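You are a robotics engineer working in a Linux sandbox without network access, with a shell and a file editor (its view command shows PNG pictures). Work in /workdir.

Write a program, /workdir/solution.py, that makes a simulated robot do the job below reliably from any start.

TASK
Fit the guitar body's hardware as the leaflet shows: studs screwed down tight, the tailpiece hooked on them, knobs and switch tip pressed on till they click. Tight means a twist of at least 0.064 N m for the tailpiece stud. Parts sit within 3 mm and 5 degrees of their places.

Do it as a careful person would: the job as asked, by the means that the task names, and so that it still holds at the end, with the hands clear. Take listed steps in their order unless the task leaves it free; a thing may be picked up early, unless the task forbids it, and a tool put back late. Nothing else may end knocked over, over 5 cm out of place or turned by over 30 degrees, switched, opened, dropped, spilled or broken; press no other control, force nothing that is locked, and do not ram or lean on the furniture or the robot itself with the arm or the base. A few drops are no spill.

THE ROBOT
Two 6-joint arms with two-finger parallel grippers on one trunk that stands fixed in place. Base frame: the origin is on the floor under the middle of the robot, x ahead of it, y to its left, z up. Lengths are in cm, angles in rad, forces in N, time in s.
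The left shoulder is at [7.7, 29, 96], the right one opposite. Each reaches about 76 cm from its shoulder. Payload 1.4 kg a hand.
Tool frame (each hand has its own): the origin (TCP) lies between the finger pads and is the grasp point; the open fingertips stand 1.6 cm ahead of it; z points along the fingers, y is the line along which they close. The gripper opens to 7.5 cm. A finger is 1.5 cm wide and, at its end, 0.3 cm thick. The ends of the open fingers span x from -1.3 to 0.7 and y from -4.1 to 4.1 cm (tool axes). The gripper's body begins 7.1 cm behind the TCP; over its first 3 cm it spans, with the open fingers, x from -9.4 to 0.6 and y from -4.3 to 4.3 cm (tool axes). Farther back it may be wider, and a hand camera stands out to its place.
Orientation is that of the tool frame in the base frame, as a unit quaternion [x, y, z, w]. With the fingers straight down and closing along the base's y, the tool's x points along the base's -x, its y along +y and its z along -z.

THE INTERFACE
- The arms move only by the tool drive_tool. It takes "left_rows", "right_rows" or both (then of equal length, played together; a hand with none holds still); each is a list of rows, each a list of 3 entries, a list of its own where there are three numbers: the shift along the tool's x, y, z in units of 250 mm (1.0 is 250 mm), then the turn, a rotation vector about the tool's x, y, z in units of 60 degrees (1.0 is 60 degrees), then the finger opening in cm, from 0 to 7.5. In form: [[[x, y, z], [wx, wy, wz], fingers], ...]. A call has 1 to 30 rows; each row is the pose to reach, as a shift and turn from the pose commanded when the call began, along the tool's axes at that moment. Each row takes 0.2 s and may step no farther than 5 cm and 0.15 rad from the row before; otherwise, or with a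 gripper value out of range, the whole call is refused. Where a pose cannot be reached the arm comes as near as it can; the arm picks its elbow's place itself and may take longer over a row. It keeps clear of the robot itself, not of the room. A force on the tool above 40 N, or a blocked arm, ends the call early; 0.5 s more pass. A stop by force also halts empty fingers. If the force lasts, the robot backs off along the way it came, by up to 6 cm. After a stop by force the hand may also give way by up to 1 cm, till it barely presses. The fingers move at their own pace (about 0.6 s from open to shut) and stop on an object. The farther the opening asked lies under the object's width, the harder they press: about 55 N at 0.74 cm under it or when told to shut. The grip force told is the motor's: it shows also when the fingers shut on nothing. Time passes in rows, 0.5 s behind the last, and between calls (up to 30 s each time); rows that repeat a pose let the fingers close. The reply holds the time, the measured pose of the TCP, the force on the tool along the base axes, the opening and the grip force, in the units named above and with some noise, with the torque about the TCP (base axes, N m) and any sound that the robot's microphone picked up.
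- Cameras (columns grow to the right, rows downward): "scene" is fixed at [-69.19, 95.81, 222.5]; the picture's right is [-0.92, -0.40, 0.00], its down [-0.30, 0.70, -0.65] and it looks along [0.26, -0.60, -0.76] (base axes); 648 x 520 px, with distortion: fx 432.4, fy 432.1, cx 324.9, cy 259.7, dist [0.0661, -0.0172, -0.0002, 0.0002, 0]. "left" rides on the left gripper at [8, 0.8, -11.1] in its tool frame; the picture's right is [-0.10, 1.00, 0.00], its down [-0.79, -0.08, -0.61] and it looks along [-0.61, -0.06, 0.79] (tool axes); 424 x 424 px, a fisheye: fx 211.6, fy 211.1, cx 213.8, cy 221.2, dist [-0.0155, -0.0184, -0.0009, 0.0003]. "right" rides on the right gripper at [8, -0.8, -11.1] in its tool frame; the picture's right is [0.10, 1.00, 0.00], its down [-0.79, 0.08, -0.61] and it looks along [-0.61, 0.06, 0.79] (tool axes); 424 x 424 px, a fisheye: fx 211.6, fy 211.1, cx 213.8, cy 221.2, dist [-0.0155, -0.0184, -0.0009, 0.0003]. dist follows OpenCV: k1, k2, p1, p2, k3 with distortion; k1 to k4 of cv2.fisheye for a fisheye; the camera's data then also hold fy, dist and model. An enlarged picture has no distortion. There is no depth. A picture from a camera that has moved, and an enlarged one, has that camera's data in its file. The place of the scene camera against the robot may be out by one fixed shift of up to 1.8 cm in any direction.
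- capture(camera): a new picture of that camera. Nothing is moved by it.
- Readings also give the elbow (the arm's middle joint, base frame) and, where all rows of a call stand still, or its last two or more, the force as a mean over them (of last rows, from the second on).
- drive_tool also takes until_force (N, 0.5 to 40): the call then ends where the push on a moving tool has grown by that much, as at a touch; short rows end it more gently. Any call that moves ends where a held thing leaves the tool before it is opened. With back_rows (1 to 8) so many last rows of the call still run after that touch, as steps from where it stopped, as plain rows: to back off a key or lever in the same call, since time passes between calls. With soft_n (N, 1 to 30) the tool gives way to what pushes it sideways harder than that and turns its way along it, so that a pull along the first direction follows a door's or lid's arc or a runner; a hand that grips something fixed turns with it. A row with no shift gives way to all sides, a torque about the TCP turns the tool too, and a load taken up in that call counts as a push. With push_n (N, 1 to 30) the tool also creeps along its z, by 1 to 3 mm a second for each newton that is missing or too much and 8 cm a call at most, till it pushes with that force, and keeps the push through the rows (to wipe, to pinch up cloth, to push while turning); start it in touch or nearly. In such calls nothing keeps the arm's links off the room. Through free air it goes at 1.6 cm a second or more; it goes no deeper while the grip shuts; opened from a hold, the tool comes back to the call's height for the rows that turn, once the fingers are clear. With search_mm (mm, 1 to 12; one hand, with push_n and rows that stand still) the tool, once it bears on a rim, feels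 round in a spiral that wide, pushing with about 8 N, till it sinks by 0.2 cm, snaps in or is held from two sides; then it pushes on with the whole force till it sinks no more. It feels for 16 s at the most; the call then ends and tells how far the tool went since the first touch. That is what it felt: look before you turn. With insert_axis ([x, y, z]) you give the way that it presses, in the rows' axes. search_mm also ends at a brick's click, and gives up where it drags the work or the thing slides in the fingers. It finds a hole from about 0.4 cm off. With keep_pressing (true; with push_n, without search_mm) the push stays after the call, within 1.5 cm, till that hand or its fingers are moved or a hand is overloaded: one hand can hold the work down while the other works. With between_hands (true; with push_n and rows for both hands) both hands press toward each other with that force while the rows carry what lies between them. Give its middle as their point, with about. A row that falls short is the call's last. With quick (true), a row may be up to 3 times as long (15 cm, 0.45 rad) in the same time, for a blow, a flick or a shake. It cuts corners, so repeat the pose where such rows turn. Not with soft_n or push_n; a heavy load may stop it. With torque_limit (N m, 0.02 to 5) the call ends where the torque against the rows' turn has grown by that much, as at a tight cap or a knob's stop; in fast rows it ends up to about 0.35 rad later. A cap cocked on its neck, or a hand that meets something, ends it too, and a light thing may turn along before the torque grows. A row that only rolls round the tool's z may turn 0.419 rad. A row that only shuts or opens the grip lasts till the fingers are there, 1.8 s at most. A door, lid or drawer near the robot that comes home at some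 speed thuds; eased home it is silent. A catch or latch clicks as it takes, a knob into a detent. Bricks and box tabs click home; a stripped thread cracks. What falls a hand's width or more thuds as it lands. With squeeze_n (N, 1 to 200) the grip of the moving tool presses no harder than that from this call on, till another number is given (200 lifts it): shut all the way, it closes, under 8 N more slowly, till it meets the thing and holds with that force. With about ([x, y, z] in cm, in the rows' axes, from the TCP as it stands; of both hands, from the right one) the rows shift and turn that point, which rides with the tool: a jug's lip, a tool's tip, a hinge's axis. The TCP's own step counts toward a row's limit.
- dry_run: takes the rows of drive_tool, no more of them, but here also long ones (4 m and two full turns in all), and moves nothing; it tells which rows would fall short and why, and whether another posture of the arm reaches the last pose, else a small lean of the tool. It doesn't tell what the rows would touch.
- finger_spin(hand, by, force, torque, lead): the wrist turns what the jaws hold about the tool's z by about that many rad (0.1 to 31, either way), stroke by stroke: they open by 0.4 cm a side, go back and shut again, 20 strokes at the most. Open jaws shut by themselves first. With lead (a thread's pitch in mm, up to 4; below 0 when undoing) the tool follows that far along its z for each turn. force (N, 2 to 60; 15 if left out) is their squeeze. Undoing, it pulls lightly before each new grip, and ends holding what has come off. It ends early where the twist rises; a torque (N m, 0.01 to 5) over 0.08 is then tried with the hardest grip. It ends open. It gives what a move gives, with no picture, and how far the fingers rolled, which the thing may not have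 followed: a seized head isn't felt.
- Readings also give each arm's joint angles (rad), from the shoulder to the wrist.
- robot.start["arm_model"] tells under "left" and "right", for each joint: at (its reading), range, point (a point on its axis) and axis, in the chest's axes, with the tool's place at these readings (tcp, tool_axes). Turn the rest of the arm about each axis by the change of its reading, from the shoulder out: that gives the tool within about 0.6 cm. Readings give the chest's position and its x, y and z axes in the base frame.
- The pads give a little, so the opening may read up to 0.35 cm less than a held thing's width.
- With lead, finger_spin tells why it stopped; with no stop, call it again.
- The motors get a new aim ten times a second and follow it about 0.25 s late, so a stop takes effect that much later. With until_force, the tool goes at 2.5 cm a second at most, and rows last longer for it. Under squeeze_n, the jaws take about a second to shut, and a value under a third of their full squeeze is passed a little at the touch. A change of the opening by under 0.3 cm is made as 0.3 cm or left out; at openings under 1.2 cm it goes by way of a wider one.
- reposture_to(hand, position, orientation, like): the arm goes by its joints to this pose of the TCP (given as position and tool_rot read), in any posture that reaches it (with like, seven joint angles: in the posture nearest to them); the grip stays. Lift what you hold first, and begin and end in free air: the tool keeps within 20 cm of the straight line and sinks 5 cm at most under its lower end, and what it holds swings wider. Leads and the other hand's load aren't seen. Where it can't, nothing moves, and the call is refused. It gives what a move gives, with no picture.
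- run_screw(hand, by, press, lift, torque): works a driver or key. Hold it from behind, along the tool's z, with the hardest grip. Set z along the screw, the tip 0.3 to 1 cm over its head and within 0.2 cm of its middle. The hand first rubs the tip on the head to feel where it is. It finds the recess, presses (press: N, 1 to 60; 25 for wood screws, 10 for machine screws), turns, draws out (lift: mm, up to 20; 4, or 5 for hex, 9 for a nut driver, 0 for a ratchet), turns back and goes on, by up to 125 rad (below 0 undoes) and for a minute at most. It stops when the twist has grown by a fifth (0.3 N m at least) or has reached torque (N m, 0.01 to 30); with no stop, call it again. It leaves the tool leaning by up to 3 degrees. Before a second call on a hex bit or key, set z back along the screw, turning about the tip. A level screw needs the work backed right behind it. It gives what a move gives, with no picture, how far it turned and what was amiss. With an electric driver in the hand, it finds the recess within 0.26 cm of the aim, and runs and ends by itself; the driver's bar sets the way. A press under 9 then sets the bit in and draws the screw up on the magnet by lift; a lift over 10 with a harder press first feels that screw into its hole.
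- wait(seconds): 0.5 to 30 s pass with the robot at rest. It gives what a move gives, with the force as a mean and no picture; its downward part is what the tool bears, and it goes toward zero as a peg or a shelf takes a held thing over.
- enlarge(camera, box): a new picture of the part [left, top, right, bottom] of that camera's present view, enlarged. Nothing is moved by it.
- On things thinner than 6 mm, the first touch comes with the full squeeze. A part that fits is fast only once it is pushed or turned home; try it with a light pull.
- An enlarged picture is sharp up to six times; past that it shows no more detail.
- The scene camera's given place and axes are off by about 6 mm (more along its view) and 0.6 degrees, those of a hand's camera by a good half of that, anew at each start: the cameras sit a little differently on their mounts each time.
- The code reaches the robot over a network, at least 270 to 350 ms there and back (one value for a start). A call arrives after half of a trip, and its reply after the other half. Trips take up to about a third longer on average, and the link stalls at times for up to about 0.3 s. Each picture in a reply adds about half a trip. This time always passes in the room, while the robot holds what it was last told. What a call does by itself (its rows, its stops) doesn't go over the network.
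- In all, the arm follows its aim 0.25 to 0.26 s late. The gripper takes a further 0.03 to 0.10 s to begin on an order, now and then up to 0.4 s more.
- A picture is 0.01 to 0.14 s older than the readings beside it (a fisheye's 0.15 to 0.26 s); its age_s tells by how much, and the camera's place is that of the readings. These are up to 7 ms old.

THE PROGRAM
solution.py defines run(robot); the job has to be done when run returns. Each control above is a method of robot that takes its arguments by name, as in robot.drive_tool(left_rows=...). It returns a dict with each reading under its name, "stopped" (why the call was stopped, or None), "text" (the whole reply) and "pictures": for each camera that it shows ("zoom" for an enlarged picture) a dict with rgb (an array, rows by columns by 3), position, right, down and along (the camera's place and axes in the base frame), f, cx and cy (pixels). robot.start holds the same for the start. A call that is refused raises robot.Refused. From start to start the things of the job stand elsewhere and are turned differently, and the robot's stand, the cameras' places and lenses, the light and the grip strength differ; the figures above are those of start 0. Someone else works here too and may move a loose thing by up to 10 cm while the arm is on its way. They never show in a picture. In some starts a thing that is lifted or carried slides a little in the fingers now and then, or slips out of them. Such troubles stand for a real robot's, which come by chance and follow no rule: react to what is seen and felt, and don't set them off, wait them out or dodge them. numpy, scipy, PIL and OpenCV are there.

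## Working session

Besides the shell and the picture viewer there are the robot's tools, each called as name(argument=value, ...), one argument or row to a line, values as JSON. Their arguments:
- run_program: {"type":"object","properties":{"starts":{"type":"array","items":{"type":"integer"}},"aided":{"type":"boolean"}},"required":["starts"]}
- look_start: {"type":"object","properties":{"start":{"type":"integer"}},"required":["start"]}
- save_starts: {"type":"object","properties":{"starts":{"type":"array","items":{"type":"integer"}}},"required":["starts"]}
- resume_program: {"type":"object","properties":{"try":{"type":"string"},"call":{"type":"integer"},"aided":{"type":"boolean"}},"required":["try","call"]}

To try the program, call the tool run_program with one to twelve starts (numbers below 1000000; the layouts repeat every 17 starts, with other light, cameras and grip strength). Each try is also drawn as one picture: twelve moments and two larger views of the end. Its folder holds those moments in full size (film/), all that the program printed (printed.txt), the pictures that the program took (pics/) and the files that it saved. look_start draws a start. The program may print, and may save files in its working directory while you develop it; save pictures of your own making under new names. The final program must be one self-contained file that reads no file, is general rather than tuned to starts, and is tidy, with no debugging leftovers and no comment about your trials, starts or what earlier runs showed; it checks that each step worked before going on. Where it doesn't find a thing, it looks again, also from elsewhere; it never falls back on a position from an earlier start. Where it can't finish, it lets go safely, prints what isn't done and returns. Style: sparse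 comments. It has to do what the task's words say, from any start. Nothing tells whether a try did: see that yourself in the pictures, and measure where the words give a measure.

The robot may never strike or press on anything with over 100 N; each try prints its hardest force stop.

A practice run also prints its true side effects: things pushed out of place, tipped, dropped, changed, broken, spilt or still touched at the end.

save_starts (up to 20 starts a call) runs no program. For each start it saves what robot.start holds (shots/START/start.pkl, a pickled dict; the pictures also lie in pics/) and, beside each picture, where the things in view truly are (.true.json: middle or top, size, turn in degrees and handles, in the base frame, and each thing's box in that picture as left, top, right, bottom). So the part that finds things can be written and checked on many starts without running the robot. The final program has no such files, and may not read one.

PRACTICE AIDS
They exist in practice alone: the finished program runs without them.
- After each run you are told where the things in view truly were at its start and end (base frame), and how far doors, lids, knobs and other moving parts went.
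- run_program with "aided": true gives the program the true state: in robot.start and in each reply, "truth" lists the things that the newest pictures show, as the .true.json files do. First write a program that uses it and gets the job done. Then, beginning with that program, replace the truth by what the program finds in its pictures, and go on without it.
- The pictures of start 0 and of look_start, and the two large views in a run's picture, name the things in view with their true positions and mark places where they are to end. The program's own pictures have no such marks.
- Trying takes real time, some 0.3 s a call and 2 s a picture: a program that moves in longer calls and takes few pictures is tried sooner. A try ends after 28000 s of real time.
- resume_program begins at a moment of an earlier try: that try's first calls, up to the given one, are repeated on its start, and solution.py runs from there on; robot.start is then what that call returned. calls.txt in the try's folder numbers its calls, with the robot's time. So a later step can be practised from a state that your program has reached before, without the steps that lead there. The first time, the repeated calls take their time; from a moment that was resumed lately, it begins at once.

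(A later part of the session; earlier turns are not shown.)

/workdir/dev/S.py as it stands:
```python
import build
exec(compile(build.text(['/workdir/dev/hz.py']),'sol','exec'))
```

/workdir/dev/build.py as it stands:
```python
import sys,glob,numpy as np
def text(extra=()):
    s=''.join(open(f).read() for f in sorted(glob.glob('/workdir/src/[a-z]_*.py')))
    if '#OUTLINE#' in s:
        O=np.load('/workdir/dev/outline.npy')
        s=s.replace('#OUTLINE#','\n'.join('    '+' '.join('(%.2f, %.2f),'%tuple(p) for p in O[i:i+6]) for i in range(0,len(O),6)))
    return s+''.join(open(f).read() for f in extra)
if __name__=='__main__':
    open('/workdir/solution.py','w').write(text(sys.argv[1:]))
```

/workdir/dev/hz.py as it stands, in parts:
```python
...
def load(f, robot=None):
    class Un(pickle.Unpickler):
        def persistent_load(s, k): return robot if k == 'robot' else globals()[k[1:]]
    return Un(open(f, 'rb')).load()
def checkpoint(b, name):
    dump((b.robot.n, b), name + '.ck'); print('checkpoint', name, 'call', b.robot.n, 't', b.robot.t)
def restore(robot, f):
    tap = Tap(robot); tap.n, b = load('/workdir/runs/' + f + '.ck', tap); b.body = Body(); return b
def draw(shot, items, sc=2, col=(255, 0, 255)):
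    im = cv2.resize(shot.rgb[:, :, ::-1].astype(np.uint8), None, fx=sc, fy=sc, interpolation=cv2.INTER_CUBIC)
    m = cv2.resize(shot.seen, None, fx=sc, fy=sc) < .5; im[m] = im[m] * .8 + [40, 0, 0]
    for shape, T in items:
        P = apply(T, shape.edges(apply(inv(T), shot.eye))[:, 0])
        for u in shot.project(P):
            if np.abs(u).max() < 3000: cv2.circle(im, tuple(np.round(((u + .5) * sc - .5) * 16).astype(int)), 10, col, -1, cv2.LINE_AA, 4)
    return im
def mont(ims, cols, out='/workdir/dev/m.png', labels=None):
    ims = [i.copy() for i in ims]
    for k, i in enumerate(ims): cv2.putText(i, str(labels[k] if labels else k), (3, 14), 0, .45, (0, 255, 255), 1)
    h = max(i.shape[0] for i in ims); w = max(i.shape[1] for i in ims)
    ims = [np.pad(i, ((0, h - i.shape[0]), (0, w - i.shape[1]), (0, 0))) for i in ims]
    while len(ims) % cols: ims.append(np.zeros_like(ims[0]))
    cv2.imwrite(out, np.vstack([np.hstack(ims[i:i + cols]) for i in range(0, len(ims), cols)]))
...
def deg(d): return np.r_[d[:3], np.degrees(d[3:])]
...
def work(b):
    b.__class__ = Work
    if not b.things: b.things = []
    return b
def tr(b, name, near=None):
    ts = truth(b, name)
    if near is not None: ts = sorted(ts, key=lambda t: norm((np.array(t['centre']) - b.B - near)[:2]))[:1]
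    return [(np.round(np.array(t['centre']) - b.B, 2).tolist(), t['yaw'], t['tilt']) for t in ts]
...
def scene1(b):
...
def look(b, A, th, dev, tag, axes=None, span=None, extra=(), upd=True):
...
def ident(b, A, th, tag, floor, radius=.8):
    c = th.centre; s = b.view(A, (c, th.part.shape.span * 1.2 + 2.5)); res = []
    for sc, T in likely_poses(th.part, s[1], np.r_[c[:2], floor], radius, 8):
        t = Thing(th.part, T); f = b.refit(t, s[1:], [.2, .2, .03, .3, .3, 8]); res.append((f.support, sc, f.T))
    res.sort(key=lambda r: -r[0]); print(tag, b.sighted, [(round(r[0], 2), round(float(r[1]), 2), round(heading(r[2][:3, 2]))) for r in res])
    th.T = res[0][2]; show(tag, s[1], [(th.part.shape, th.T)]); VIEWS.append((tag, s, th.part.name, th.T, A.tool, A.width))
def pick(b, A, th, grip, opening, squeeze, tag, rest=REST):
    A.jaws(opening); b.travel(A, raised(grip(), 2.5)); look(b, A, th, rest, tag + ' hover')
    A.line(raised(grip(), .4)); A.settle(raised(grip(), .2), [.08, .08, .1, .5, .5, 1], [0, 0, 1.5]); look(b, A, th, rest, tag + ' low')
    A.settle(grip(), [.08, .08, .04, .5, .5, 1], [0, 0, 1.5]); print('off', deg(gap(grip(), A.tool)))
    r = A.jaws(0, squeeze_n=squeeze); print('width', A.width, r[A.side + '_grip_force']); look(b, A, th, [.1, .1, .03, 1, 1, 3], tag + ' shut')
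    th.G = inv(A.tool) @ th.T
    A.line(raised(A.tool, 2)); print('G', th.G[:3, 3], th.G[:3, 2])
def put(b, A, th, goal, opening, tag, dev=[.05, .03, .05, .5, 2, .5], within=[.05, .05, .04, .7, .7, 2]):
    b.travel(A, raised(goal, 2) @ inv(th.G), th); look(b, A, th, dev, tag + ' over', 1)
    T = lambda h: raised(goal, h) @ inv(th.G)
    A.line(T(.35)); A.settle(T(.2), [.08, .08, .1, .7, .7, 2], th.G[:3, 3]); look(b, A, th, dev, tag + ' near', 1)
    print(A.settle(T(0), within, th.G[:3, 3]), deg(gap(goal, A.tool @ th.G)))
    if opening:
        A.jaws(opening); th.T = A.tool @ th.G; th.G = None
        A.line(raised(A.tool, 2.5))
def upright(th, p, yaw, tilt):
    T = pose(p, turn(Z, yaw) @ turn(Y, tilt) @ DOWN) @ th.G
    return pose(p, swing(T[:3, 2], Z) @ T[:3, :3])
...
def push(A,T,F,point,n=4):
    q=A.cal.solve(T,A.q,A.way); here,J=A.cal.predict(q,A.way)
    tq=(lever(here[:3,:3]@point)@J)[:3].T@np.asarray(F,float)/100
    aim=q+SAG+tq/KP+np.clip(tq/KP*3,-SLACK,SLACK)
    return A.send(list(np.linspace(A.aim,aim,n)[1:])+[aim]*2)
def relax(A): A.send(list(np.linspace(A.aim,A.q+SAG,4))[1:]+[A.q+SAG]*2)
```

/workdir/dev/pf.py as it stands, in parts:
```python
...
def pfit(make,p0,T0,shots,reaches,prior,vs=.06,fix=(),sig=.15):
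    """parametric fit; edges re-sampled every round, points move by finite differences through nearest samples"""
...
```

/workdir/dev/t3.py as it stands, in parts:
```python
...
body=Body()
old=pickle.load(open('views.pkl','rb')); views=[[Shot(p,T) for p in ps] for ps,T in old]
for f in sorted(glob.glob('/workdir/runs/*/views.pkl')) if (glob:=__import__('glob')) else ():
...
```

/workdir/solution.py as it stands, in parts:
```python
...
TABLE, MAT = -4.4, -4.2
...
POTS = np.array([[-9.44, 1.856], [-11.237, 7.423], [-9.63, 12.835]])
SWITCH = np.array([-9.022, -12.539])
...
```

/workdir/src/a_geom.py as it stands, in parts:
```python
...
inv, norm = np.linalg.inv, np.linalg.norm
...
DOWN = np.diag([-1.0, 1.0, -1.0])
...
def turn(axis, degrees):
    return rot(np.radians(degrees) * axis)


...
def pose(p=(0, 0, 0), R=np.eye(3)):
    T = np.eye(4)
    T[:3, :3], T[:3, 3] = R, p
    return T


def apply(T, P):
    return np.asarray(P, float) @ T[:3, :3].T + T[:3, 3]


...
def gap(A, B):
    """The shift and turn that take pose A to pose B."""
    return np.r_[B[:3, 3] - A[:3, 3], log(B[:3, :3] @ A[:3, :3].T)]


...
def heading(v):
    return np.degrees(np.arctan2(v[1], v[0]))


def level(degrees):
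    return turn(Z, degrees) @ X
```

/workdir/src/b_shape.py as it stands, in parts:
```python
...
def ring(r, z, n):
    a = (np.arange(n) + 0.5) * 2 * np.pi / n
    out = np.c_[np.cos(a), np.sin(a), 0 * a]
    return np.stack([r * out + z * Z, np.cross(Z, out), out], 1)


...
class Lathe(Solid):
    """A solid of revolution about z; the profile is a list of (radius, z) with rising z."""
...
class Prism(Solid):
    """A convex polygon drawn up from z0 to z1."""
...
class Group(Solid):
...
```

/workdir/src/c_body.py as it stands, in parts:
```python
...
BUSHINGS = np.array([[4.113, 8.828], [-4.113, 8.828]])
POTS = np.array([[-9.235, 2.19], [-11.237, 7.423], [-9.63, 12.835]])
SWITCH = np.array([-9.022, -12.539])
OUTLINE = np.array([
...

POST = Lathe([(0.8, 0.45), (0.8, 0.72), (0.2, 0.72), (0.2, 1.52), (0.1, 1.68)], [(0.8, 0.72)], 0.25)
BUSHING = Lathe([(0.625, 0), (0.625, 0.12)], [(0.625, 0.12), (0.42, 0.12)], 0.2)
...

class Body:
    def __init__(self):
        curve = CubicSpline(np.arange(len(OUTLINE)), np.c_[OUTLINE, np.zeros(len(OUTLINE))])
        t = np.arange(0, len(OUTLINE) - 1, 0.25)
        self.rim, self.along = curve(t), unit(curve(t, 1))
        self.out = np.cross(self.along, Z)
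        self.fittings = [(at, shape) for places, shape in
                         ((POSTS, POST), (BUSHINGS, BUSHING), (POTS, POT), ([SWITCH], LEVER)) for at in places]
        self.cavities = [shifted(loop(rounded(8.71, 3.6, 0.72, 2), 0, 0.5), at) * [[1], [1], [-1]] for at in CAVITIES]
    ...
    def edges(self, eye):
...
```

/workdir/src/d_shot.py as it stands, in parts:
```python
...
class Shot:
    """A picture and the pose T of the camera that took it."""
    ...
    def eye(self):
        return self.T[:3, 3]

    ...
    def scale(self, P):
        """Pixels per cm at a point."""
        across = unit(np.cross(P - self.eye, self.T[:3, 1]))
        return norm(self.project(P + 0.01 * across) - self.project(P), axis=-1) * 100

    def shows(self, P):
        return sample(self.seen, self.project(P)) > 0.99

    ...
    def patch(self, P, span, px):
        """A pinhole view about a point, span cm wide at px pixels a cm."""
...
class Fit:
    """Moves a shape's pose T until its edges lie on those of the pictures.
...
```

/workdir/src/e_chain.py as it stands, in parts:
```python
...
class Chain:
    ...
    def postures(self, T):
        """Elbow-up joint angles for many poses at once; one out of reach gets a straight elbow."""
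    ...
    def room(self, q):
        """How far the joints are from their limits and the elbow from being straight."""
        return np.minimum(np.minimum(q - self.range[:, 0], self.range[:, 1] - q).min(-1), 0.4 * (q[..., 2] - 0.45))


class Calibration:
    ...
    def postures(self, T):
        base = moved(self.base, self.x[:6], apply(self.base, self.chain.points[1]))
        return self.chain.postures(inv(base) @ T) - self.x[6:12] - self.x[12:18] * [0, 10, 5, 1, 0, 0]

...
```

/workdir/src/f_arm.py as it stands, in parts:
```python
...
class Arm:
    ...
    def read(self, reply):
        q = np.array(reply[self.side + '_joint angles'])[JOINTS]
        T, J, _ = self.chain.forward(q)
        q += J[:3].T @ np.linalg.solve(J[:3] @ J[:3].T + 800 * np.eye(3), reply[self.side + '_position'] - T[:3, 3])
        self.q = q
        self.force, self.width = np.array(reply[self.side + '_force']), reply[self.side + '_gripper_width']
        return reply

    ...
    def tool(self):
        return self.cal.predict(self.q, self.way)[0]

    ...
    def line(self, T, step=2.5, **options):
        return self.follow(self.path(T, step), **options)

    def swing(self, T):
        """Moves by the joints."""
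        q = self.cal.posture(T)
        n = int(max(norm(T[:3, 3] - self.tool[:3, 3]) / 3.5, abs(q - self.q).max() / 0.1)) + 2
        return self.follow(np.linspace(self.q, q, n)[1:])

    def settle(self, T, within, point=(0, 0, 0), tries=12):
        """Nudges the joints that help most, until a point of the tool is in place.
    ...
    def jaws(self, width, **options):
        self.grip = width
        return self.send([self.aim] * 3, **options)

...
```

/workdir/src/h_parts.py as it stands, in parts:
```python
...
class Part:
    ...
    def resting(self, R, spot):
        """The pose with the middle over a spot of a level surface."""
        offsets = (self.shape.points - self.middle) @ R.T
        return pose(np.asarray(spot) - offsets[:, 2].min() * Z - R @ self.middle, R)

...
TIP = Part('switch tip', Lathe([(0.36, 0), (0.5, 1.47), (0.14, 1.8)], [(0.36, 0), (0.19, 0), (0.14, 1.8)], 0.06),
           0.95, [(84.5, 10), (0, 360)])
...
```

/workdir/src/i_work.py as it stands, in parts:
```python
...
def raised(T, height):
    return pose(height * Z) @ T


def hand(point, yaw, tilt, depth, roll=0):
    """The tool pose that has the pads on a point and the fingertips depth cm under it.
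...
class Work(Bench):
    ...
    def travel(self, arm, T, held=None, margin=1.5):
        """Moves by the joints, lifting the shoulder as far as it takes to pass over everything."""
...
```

View /workdir/dev/m.png

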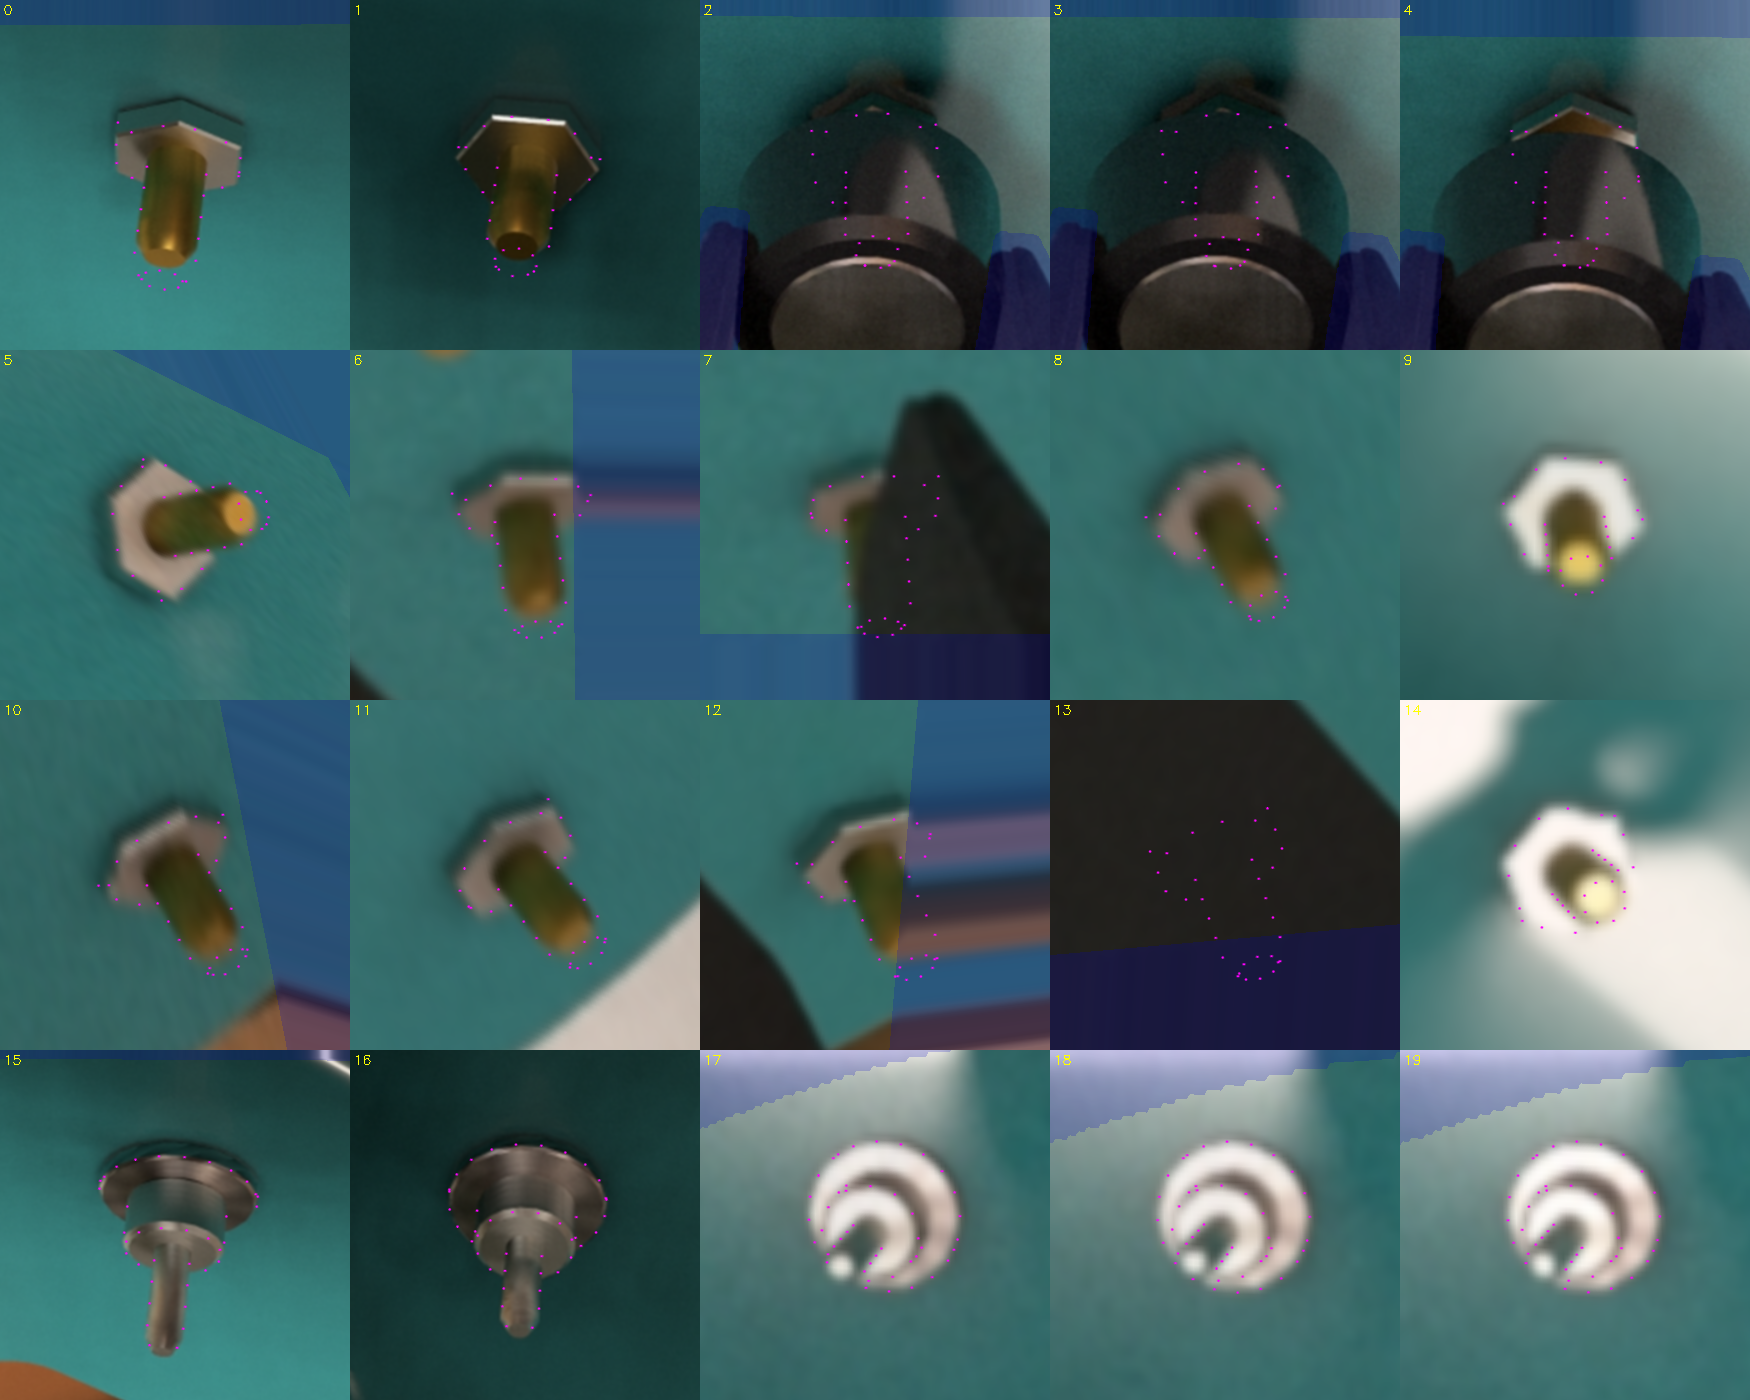

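```bash
cd /workdir/dev && cat > t4.py <<'EOF'
from pf import *
import glob
body=Body()
old=pickle.load(open('views.pkl','rb')); views=[[Shot(p,T) for p in ps] for ps,T in old]
for ss in views:
    F=Fit(body,np.eye(4),ss,[.3,.3,.3,.02,.02,.02],[.25,.15,.08,.05],pivot=ss[0].eye)
    for s in ss: s.T=inv(F.T)@s.T
alls=[s for ss in views for s in ss]; ims=[]
def pot(R,h,r,z1,r2,z2): return Group(Prism(ring(R, 0, 6)[:, 0, :2] @ turn(Z, 30)[:2, :2], 0, h, 0.15, foot=False),Lathe([(r, h), (r, z1), (r2, z2)], [(r2, z2)], 0.1))
def lev(R,h,r1,h1,r,z1,r2,z2): return Lathe([(R, 0), (R, h), (r1, h), (r1, h1), (r, h1), (r, z1), (r2, z2)],[(R, h), (r1, h1),(r2,z2)], 0.08)
def post(R,h,r,z1,r2,z2): return Lathe([(R, 0.45), (R, h), (r, h), (r, z1), (r2, z2)], [(R, h),(r2,z2)], 0.08)
for k,mk,p0 in ((4,pot,dict(R=.72,h=.3,r=.3,z1=1.35,r2=.18,z2=1.45)),(5,pot,dict(R=.72,h=.3,r=.3,z1=1.35,r2=.18,z2=1.45)),(6,pot,dict(R=.72,h=.3,r=.3,z1=1.35,r2=.18,z2=1.45)),(7,lev,dict(R=.8,h=.18,r1=.48,h1=.8,r=.175,z1=1.75,r2=.1,z2=1.88)),(0,post,dict(R=.8,h=.72,r=.2,z1=1.52,r2=.1,z2=1.68)),(1,post,dict(R=.8,h=.72,r=.2,z1=1.52,r2=.1,z2=1.68))):
    at=body.fittings[k][0]; P=np.r_[at,.5]; sh=sorted([copy.copy(x) for x in alls if x.shows(P) and x.shows(P+Z) and x.scale(P)>16],key=lambda x:-x.scale(P))[:12]
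    print(k,[round(x.scale(P)) for x in sh])
    Sh,T=pfit(mk,p0,pose(np.r_[at,0]),sh,[.12,.08,.05,.04,.03],[.1,.1,1e-4,1e-5,1e-5,1e-5],vs=.02)
    for x in sh[:3]: ims.append(draw(x.patch(P+.3*Z,3,110),[(Sh,T)],1))
mont(ims,6)
EOF
python3 t4.py
```

```text
4 [88, 83, 69, 66, 51, 46, 42, 42, 41, 39, 39, 39]
{'R': 0.714, 'h': 0.329, 'r': 0.294, 'z1': 1.266, 'r2': 0.207, 'z2': 1.439} sd [0.002 0.012 0.001 0.016 0.002 0.011]
pose [-9.233  2.205 -0.   ] [ 0.002  0.015 -0.     0.    -0.     0.   ] support 0.84 shifts [[0.0, 0.02, 0.0], [-0.0, -0.0, -0.01], [-0.0, -0.0, -0.0], [0.0, 0.01, 0.01], [-0.0, -0.01, 0.0], [0.0, 0.0, 0.01], [0.0, 0.0, 0.01], [-0.0, -0.0, -0.0], [0.0, 0.0, 0.0], [0.0, 0.0, 0.0], [-0.0, -0.02, -0.01], [0.0, -0.0, 0.0]]
5 [56, 21, 19, 19, 17, 17, 16]
{'R': 0.723, 'h': 0.298, 'r': 0.283, 'z1': 1.232, 'r2': 0.208, 'z2': 1.419} sd [0.004 0.016 0.004 0.035 0.005 0.016]
pose [-11.236   7.419  -0.   ] [ 0.001 -0.004 -0.     0.    -0.    -0.   ] support 0.81 shifts [[-0.01, -0.01, -0.01], [0.01, 0.0, 0.0], [0.0, -0.0, -0.01], [-0.0, 0.0, 0.01], [-0.0, 0.0, 0.0], [0.0, 0.01, 0.01], [-0.01, -0.0, 0.0]]
6 [36, 28, 18]
{'R': 0.721, 'h': 0.306, 'r': 0.288, 'z1': 1.262, 'r2': 0.208, 'z2': 1.428} sd [0.007 0.031 0.004 0.054 0.01  0.031]
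pose [-9.621 12.828 -0.   ] [ 0.009 -0.007 -0.     0.    -0.     0.   ] support 0.57 shifts [[0.01, 0.0, -0.0], [0.0, 0.0, 0.0], [-0.01, -0.0, -0.0]]
7 [85, 83, 22, 20, 20, 17, 16]
{'R': 0.795, 'h': 0.179, 'r1': 0.5, 'h1': 0.752, 'r': 0.18, 'z1': 1.761, 'r2': 0.101, 'z2': 1.914} sd [0.002 0.011 0.002 0.011 0.002 0.018 0.004 0.011]
pose [ -9.017 -12.536   0.   ] [ 0.005  0.003  0.     0.     0.    -0.   ] support 0.77 shifts [[0.01, 0.01, 0.01], [0.0, -0.0, -0.01], [-0.01, -0.0, 0.0], [0.0, -0.0, 0.0], [0.01, 0.0, -0.0], [-0.02, -0.0, -0.0], [0.01, 0.0, -0.01]]
0 [87, 84, 37, 36, 34, 34, 33, 33, 32, 31, 31, 31]
{'R': 0.787, 'h': 0.7, 'r': 0.199, 'z1': 1.499, 'r2': 0.102, 'z2': 1.644} sd [0.001 0.01  0.001 0.016 0.002 0.011]
pose [-3.716  4.215  0.   ] [-0.001 -0.001  0.     0.    -0.    -0.   ] support 0.78 shifts [[0.01, 0.01, -0.01], [0.01, 0.0, -0.02], [0.0, -0.01, 0.01], [-0.01, 0.01, 0.01], [0.0, 0.0, -0.0], [-0.01, 0.0, -0.01], [0.01, 0.0, -0.0], [-0.0, -0.0, 0.01], [-0.01, -0.02, -0.0], [-0.01, 0.0, 0.01], [0.01, 0.01, 0.0], [-0.01, -0.0, 0.02]]
1 [37, 37, 36, 35, 33, 32, 31, 31, 29, 29, 29, 29]
{'R': 0.783, 'h': 0.701, 'r': 0.194, 'z1': 1.427, 'r2': 0.108, 'z2': 1.613} sd [0.001 0.014 0.002 0.035 0.004 0.016]
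pose [ 3.713  4.218 -0.   ] [-0.002  0.002 -0.    -0.    -0.    -0.   ] support 0.79 shifts [[-0.01, -0.0, 0.0], [-0.01, 0.0, 0.01], [0.0, 0.0, -0.0], [-0.01, 0.01, 0.0], [-0.0, 0.01, 0.01], [-0.01, 0.01, 0.0], [0.01, -0.0, -0.0], [-0.01, -0.0, -0.0], [0.04, -0.02, 0.01], [-0.0, 0.0, -0.0], [0.01, -0.01, -0.0], [-0.01, -0.0, -0.01]]
```

View /workdir/dev/m.png

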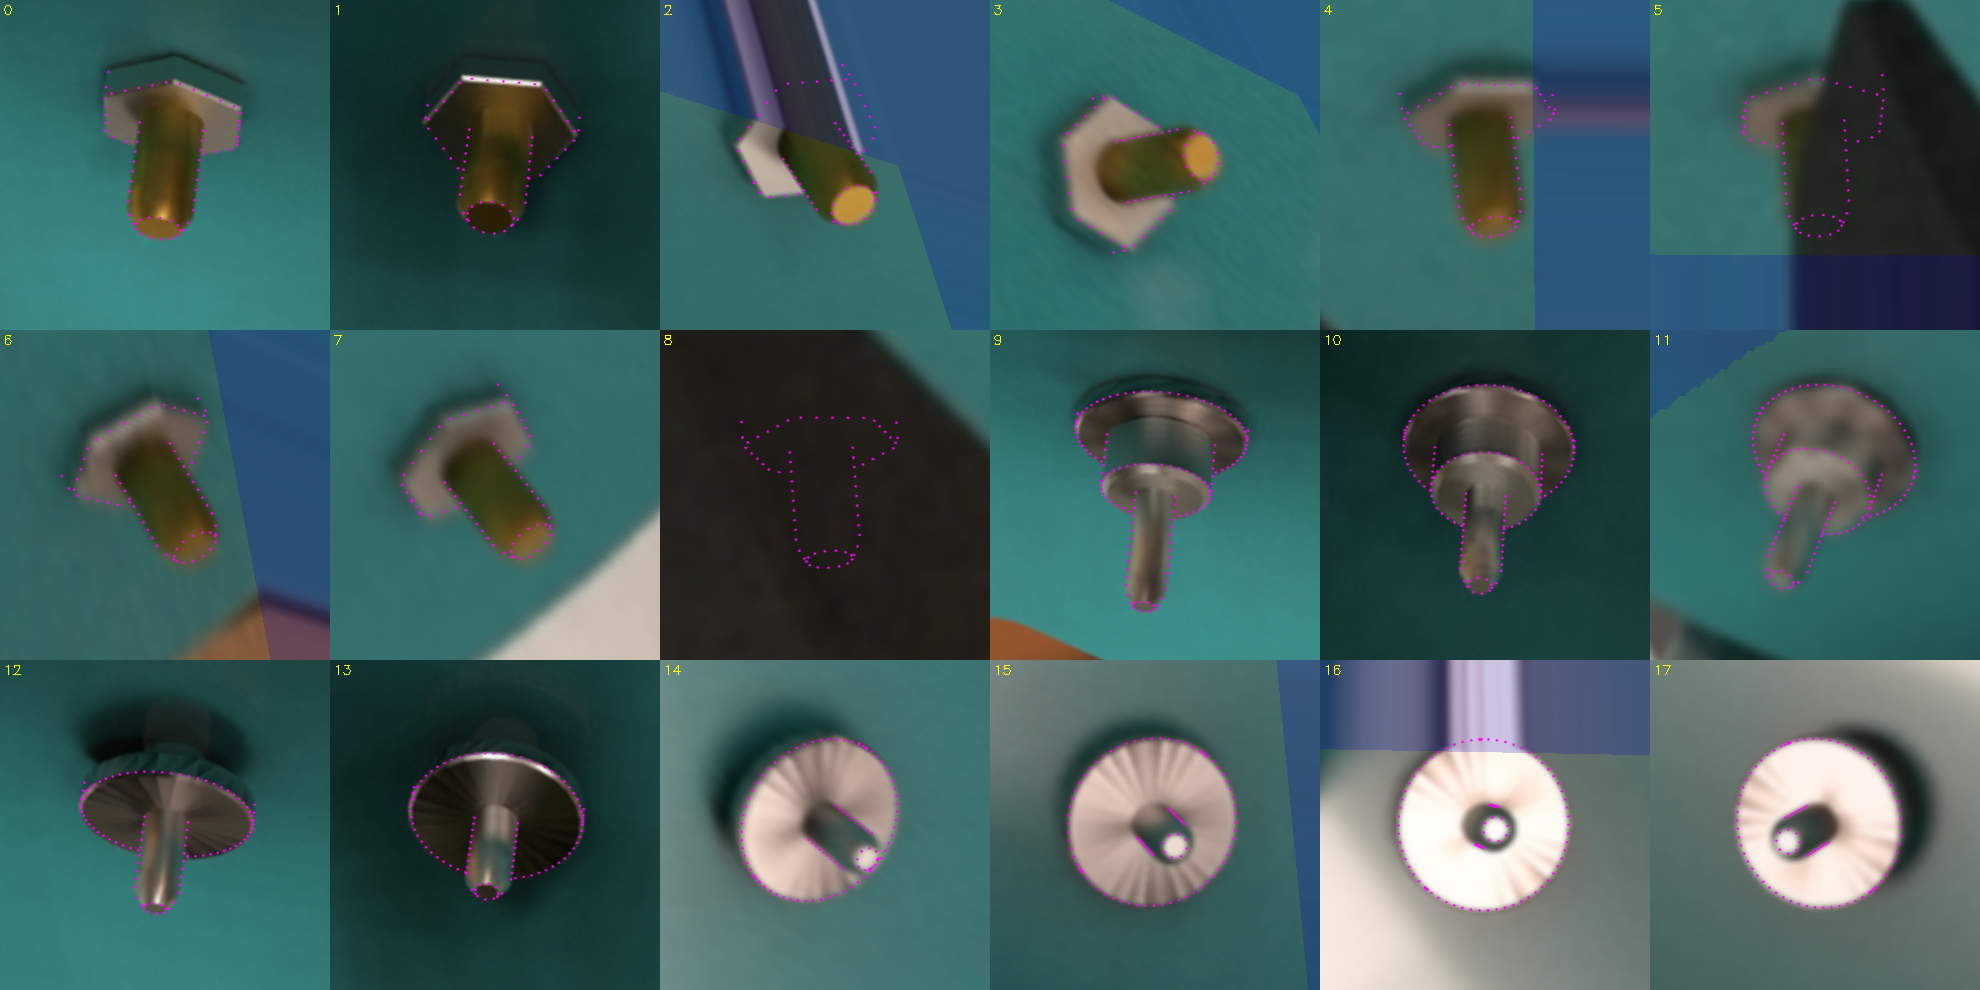

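```bash
cd /workdir && python3 - <<'EOF'
import re
s=open('src/c_body.py').read()
s=s.replace("POTS = np.array([[-9.235, 2.19], [-11.237, 7.423], [-9.63, 12.835]])","POTS = np.array([[-9.233, 2.205], [-11.236, 7.42], [-9.625, 12.83]])")
s=s.replace("SWITCH = np.array([-9.022, -12.539])","SWITCH = np.array([-9.018, -12.536])")
a=s.index("POST = Lathe"); b=s.index("class Body")
s=s[:a]+'''POST = Lathe([(0.79, 0.45), (0.79, 0.7), (0.2, 0.7), (0.2, 1.49), (0.1, 1.64)], [(0.79, 0.7), (0.1, 1.64)], 0.25)
BUSHING = Lathe([(0.625, 0), (0.625, 0.12)], [(0.625, 0.12), (0.42, 0.12)], 0.2)
POT = Group(Prism(ring(0.72, 0, 6)[:, 0, :2] @ turn(Z, 30)[:2, :2], 0, 0.31, 0.25, foot=False),
            Lathe([(0.295, 0.31), (0.295, 1.26), (0.207, 1.43)], [(0.207, 1.43)], 0.2))
LEVER = Lathe([(0.8, 0), (0.8, 0.18), (0.5, 0.18), (0.5, 0.76), (0.18, 0.76), (0.18, 1.76), (0.1, 1.91)],
              [(0.8, 0.18), (0.5, 0.76)], 0.2)


'''+s[b:]
open('src/c_body.py','w').write(s)
import json,glob
seen={}
for f in glob.glob('shots/*/pics/*.true.json'):
    for t in json.load(open(f)) if isinstance(json.load(open(f)),list) else json.load(open(f)).get('things',[]):
        seen.setdefault(t['name'],set()).add(str(t.get('size')))
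for k,v in seen.items(): print(k,list(v)[:6])
print(t)
EOF
```

```text
soapbar pickup ['[3.5, 8.6, 2.3]']
tailpiece ['[1.7, 10.2, 1.4]']
bridge ['[1.4, 8.7, 1.2]']
tailpiece stud ['[1.3, 1.3, 2.2]']
control knob ['[2.5, 2.4, 1.6]']
switch tip ['[1.0, 1.0, 1.8]']
guitar body ['[38.0, 30.0, 6.1]']
knob board ['[12.5, 12.5, 1.7]']
parts board ['[13.0, 27.0, 2.3]']
leaflet ['[42.0, 19.3, 26.5]']
purple power lead ['None']
purple power plug ['[1.1, 1.1, 4.5]']
orange patch plug ['[1.3, 1.3, 7.3]']
bass ukulele neck ['[44.6, 8.2, 2.8]']
{'name': 'leaflet', 'centre': [69.3, 4.1, 87.3], 'size': [42.0, 19.3, 26.5], 'yaw': -94.0, 'tilt': 0, 'foot_top_z': [74.0, 100.5], 'box': [112, 258, 279, 375]}
```

```bash
cd /workdir && cat > dev/e21.py <<'EOF'
def pressin(b,A,th,goal,top,zs,low,dev):
    E=A.edges.copy(); at=lambda z: pose([0,0,z-goal[2,3]])@goal
    for z in zs:
        print(A.settle(at(z)@inv(th.G),[.04,.04,.08,1,1,3],th.G[:3,3],4),z,deg(gap(at(0),A.tool@th.G)),A.force,b.robot.n)
        if (A.tool@th.G)[2,3]>z+.25: break
    A.edges=E
    look(b,A,th,dev,'on',1,upd=False)
    for f in (3,6,9,12,16,20,25,30):
        z=(A.tool@th.G)[2,3]
        r=push(A,at(max(z,low))@inv(th.G),[0,0,-f],th.G[:3,3]); print(f,deg(gap(at(0),A.tool@th.G)),A.force,(A.aim-A.q)*1000)
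        if 'click' in r['text']: print([k for k in r if 'left' not in k and 'right' not in k], r.get('sound')); break
    relax(A); print(deg(gap(at(0),A.tool@th.G)))
    look(b,A,th,dev,'in',1,upd=False)
    A.jaws(th.part.width+1.5); th.T=A.tool@th.G; th.G=None; A.line(raised(A.tool,2.5)); look(b,A,th,[.1,.1,.2,1,1,1],'free'); print(tr(b,th.part.name,th.centre))
@guarded
def run(robot):
    b=work(restore(robot,'015_start1/boot')); L,R=b.left,b.right; scene1(b); A=R; th=b.kn[0]
    dev=[.05,.03,.05,.5,2,.5]; L.swing(L.cal.base @ pose([28, 40, 96], DOWN))
    def grip(): return hand(apply(th.T,[0,0,1.57]),20,-10,1.0)
    pick(b,A,th,grip,4.5,45,'kn')
    goal=upright(th,np.r_[POTS[0],1.7],50,-10)
    put(b,A,th,goal,0,'kn',dev=dev,within=[.03,.03,.05,.7,.7,3])
    checkpoint(b,'knabove')
    pressin(b,A,th,goal,1.43,(1.45,1.2,1.0,.7,.4),.3,dev)
    for yaw,tilt in ((0,-40),(60,-40),(110,-10)):
        try: b.travel(A,hand(th.centre+[0,0,2.5]-1.0*level(yaw),yaw,tilt,0)); look(b,A,th,[.1,.1,.1,1,1,1],'seated',upd=False)
        except Trouble as e: print(e)
    checkpoint(b,'kn')
    th=b.tip; b.travel(A,hand(th.centre+[0,0,3],22,-10,0)); ident(b,A,th,'tip',TABLE)
    def grip(): return hand(apply(th.T,[0,0,1.1]),heading(th.T[:3,2]),-10,.35)
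    pick(b,A,th,grip,2.4,20,'tip')
    best=(-9,)
    for x,y in ((-8,-6),(-7,-17),(8,-10),(-6.5,-5)):
        for yaw in range(-180,180,5):
            rm=min(A.chain.room(A.cal.postures(hand([x,y,.5],yaw,t,.4))) for t in (-10,42))
            if rm>best[0]: best=(rm,x,y,yaw)
    print(best); _,x,y,yaw=best
    goal=TIP.resting(turn(Z,yaw-heading(th.T[:3,2]))@th.T[:3,:3],[x,y,.05])
    put(b,A,th,goal,2.4,'lay',dev=dev); ident(b,A,th,'laid',0)
    checkpoint(b,'laid')
    def grip(): return hand(apply(th.T,[0,0,1.2]),heading(th.T[:3,2]),42,.38)
    pick(b,A,th,grip,2.4,30,'tip2')
    checkpoint(b,'tilted')
    goal=upright(th,np.r_[SWITCH,2.15],40,-45)
    put(b,A,th,goal,0,'tip',dev=dev,within=[.025,.025,.05,.7,.7,3])
    checkpoint(b,'tipabove')
    pressin(b,A,th,goal,1.9,(1.9,1.65,1.4,1.1,.8),.76,dev)
    for yaw,tilt in ((0,-40),(70,-40),(110,-10)):
        try: b.travel(A,hand(th.centre+[0,0,2.5]-1.0*level(yaw),yaw,tilt,0)); look(b,A,th,[.1,.1,.1,1,1,1],'seated',upd=False)
        except Trouble as e: print(e)
    checkpoint(b,'tip')
EOF
python3 dev/build.py dev/hz.py dev/e21.py
```

```text
(no output)
```

resume_program(
  try="015_start1",
  call=30,
  aided=true,
)

```text
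start 1: the program ran to its end; ended at 279 s after 142 calls; force stops 0; side effects: none; picture: runs/030_start1/film.png
truly, at the start (base frame, cm): soapbar pickup middle [63.1, -24.6, 75.1], turned 21.0 degrees; soapbar pickup middle [50.7, -27.2, 75.1], turned 137.0 degrees; tailpiece middle [41.5, 24.1, 77.0], turned -90.0 degrees; bridge middle [41.5, 29.5, 76.9], turned -90.0 degrees; tailpiece stud middle [26.8, 34.4, 74.6], turned -17.0 degrees; tailpiece stud middle [54.8, 18.3, 74.6], turned 78.0 degrees; control knob middle [20.1, -29.7, 75.8], turned -39.0 degrees; control knob middle [30.0, -36.2, 75.4], turned 64.0 degrees; control knob middle [41.1, -28.6, 74.8], turned -173.0 degrees; switch tip middle [40.4, -22.8, 74.4], turned 96.0 degrees; knob board middle [23.4, -29.4, 74.8], turned -89.0 degrees; guitar body middle [34.5, -2.0, 77.3], turned -90.0 degrees; parts board middle [35.0, 27.0, 75.1], turned -90.0 degrees; leaflet middle [69.3, 4.1, 87.3], turned -94.0 degrees
truly, at the end (base frame, cm): soapbar pickup middle [63.1, -24.6, 75.1], turned 21.0 degrees; soapbar pickup middle [50.7, -27.2, 75.1], turned 137.0 degrees; tailpiece middle [41.5, 24.1, 77.0], turned -90.0 degrees; bridge middle [41.5, 29.5, 76.9], turned -90.0 degrees; tailpiece stud middle [26.8, 34.4, 74.6], turned -17.0 degrees; tailpiece stud middle [54.8, 18.3, 74.6], turned 78.0 degrees; control knob middle [20.1, -29.7, 75.8], turned -39.0 degrees; control knob middle [30.0, -36.2, 75.4], turned 64.0 degrees; control knob middle [25.3, 0.2, 79.5], turned -143.0 degrees; switch tip middle [27.6, -18.9, 75.1], turned -75.0 degrees; knob board middle [23.4, -29.4, 74.8], turned -89.0 degrees; guitar body middle [34.5, -2.0, 77.3], turned -90.0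 degrees; purple power plug middle [33.5, 48.5, 74.6], turned -90.0 degrees; purple power lead middle [23.7, 52.5, 74.3]; parts board middle [35.0, 27.0, 75.1], turned -90.0 degrees; purple power plug middle [33.5, 56.5, 74.6], turned -90.0 degrees
t [-9.179  2.066  0.597] z [ 0.009 -0.011  1.   ] h 29.9
checkpoint kn call 108 t 178.5
tip True [(np.float64(0.72), 0.69, 22), (np.float64(0.72), 0.69, 22), (np.float64(0.71), 0.7, 22), (np.float64(0.47), 0.7, -68), (np.float64(0.37), 0.71, -149), (np.float64(0.35), 0.68, -166), (np.float64(0.32), 0.75, -158), (np.float64(0.31), 0.66, -177)]
tip hover sight True 0.65 [-0.054  0.03   0.003 -0.075  0.09   0.031] | fit 0.68 [ 0.006  0.003  0.019  0.007 -0.017  0.228] | at [  5.198 -21.069  -4.008] z [0.921 0.378 0.096] h 22.4
tip low sight True 0.61 [ 0.018  0.011  0.035 -0.085  0.076  0.091] | fit 0.81 [-0.086  0.012  0.008 -0.057  0.141 -0.189] | at [  5.111 -21.054  -3.997] z [0.922 0.375 0.094] h 22.2
off [-0.281 -0.137 -0.026 -0.15   0.705 -0.205]
width 0.86 20.1
tip shut sight True 0.61 [ 0.027 -0.057  0.012 -0.089 -0.035 -0.041] | fit 0.17 [-0.05   0.04  -0.004 -0.119  0.227  1.459] | at [  5.069 -21.035  -3.998] z [0.913 0.399 0.089] h 23.4
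G [ 1.017 -0.316  1.297] [-0.997  0.025  0.073]
(np.float64(0.6338913087397935), -7, -17, 110)
lay over sight True 0.83 [ 0.126  0.038  0.008  0.082 -0.003  0.16 ] | fit 0.17 [-0.029  0.007  0.031  1.5    0.488  0.084] | at [ -7.121 -17.818   2.386] z [-0.337  0.934  0.121] h 111.1
lay near sight True 0.82 [ 0.023 -0.093 -0.014  0.042 -0.006  0.032] | fit 0.16 [ 0.009 -0.054 -0.049 -0.792 -0.259 -0.139] | at [ -6.736 -17.843   0.54 ] z [-0.342  0.937  0.072] h 111.9
False [ 0.269  0.166  0.002  0.456 -0.262  0.13 ]
laid True [(np.float64(0.27), 0.66, -126), (np.float64(0.26), 0.64, -126), (np.float64(0.25), 0.66, 33), (np.float64(0.22), 0.65, 5), (np.float64(0.21), 0.68, 8), (np.float64(0.21), 0.66, -154), (np.float64(0.2), 0.63, -120), (np.float64(0.17), 0.63, -157)]
checkpoint laid call 171 t 275.8
Traceback (most recent call last):
  File "solution.py", line 1076, in run
    try: f(robot)
         ~^^^^^^^
  File "solution.py", line 1224, in run
    pick(b,A,th,grip,2.4,30,'tip2')
    ~~~~^^^^^^^^^^^^^^^^^^^^^^^^^^^
  File "solution.py", line 1144, in pick
    A.jaws(opening); b.travel(A, raised(grip(), 2.5)); look(b, A, th, rest, tag + ' hover')
                     ~~~~~~~~^^^^^^^^^^^^^^^^^^^^^^^^
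  File "solution.py", line 996, in travel
    q, relief, points = arm.cal.posture(T), self.relief(held).grown(1.2), Fingers(arm.width).points()
                        ~~~~~~~~~~~~~~~^^^
  File "solution.py", line 562, in posture
    raise Trouble('a pose is out of reach')
<run_path>.Trouble: a pose is out of reach
```

```bash
cd /workdir && head -32 runs/030_start1/printed.txt | cut -c1-250
```

```text
kn hover sight True 0.72 [ 0.152 -0.165  0.289 -0.241 -0.033  0.042] | fit 0.58 [0.034 0.147 0.048 0.028 0.108 0.551] | at [  6.632 -26.502  -4.352] z [ 0.002 -0.     1.   ] h 0.6
kn low sight True 0.68 [-0.023  0.008 -0.006 -0.057  0.122  0.1  ] | fit 0.64 [-0.004  0.02   0.038  0.101  0.252 -0.031] | at [  6.625 -26.481  -4.314] z [ 0.006 -0.002  1.   ] h 0.5
off [-0.065 -0.012 -0.041  0.051 -0.103 -0.207]
width 2.3 44.6
kn shut sight True 0.67 [ 0.022 -0.055  0.032 -0.039  0.047  0.102] | fit 0.53 [-0.043  0.044  0.021 -0.47  -0.161 -0.086] | at [  6.584 -26.443  -4.293] z [0.003 0.006 1.   ] h 0.4
G [ 0.31  -0.002  2.261] [-0.18   0.005 -0.984]
kn over sight True 0.76 [ 0.088 -0.04   0.042  0.118 -0.106 -0.174] | fit 0.68 [ 0.004 -0.001  0.031  0.198 -0.181 -0.001] | at [-9.473  2.134  3.419] z [0.002 0.004 1.   ] h 30.7
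kn near sight True 0.66 [-0.015  0.045  0.038 -0.042  0.042  0.013] | fit 0.72 [-0.002 -0.004  0.006  0.19  -0.003 -0.   ] | at [-9.175  2.18   1.935] z [-0.001 -0.008  1.   ] h 30.5
False [-0.028  0.033 -0.045  0.372  0.278 -1.371]
checkpoint knabove call 74 t 127.1
False 1.45 [ 0.019  0.032  1.546  0.413  0.342 -1.17 ] [-0.4 -0.6  3.1] 78
False 1.2 [-0.008  0.004  1.479  0.178  0.462 -0.905] [-3.6 -4.6  6.3] 82
on sight True 0.64 [-0.044  0.006 -0.073 -0.221  0.015  0.116] | fit 0.74 [ 0.001  0.003 -0.003 -0.154  0.201  0.003] | at [-9.198  2.214  1.548] z [ 0.012 -0.004  1.   ] h 29.6
3 [-0.163 -0.062  1.272  0.049  0.618 -0.799] [0.6 0.7 2.3] [  2.938  24.33   13.377   2.381  11.    -13.079]
6 [-0.19  -0.095  0.671 -0.167  0.761 -0.79 ] [-0.1  1.4  4.8] [  3.101  23.778  18.007   6.102  14.622 -13.397]
9 [-0.187 -0.081  0.616 -0.172  0.753 -0.658] [-0.7  0.8  9.3] [  3.215  42.481  32.302 -14.773  18.329 -11.647]
12 [-0.188 -0.089  0.584 -0.198  0.644 -0.511] [ 1.1  0.8 12.8] [  2.578  52.214  36.752 -15.989  20.298 -10.112]
16 [-0.212 -0.093  0.554 -0.252  0.639 -0.461] [ 1.1  0.6 14.1] [  2.168  63.397  44.067 -18.856  23.369 -10.444]
   #90 heard: snap
20 [-0.208 -0.082  0.427 -0.212  0.509 -0.429] [-0.5 -1.5 17.2] [  1.68   73.93   47.882 -14.96   22.975 -11.021]
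25 [-0.251 -0.084  0.388 -0.285  0.528 -0.358] [ 0.  -1.5 21.4] [  1.016  89.518  58.347 -21.908  24.083 -11.489]
30 [-0.314 -0.181  0.323 -0.425  0.617 -0.358] [ 0.3  0.6 25. ] [  1.519 104.305  64.749 -25.636  25.563 -12.08 ]
[-0.185  0.026  0.585  0.126  0.552 -0.558]
in sight True 0.64 [-0.113  0.108  0.059  0.018 -0.026  0.128] | fit 0.71 [-0.008 -0.006  0.013  0.248 -0.648 -0.009] | at [-9.306  2.121  0.539] z [-0.001 -0.005  1.   ] h 30.0
free sight True 0.63 [ 0.009  0.009 -0.003 -0.087 -0.117 -0.051] | fit 0.64 [-0.023  0.039  0.008  0.496 -0.605 -0.006] | at [-9.297  2.131  0.535] z [ 0.   -0.01  1.  ] h 29.9
[([-9.2, 2.15, 1.1], -143.0, 0)]
   #100 right hand out of reach, approached as far as the arm can: row 16 (row 16: the arm would meet the robot's body; short by 0.4 cm and 0.0 rad)
seated sight False 0.05 [-0.019 -0.004 -0.084 -0.08  -0.064  0.021] | fit 0.02 [ 0.     0.002 -0.071 -0.062  0.01   0.   ] | at [-9.297  2.132  0.464] z [ 0.    -0.009  1.   ] h 29.9
seated sight True 0.62 [ 0.012 -0.14  -0.085 -0.298  0.251 -0.33 ] | fit 0.73 [ 0.029 -0.027 -0.086  0.436 -0.646 -0.002] | at [-9.26   2.11   0.449] z [-0.011 -0.018  1.   ] h 29.9
seated sight True 0.57 [ 0.036  0.044  0.     0.329 -0.204 -0.176] | fit 0.73 [ 0.125 -0.065  0.062  0.046  0.488  0.007] | at [-9.179  2.066  0.597] z [ 0.009 -0.011  1.   ] h 29.9
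checkpoint kn call 108 t 178.5
tip True [(np.float64(0.72), 0.69, 22), (np.float64(0.72), 0.69, 22), (np.float64(0.71), 0.7, 22), (np.float64(0.47), 0.7, -68), (np.float64(0.37), 0.71, -149), (np.float64(0.35), 0.68, -166), (np.float64(0.32), 0.75, -158), (np.float64(0.31), 0.66, 
```

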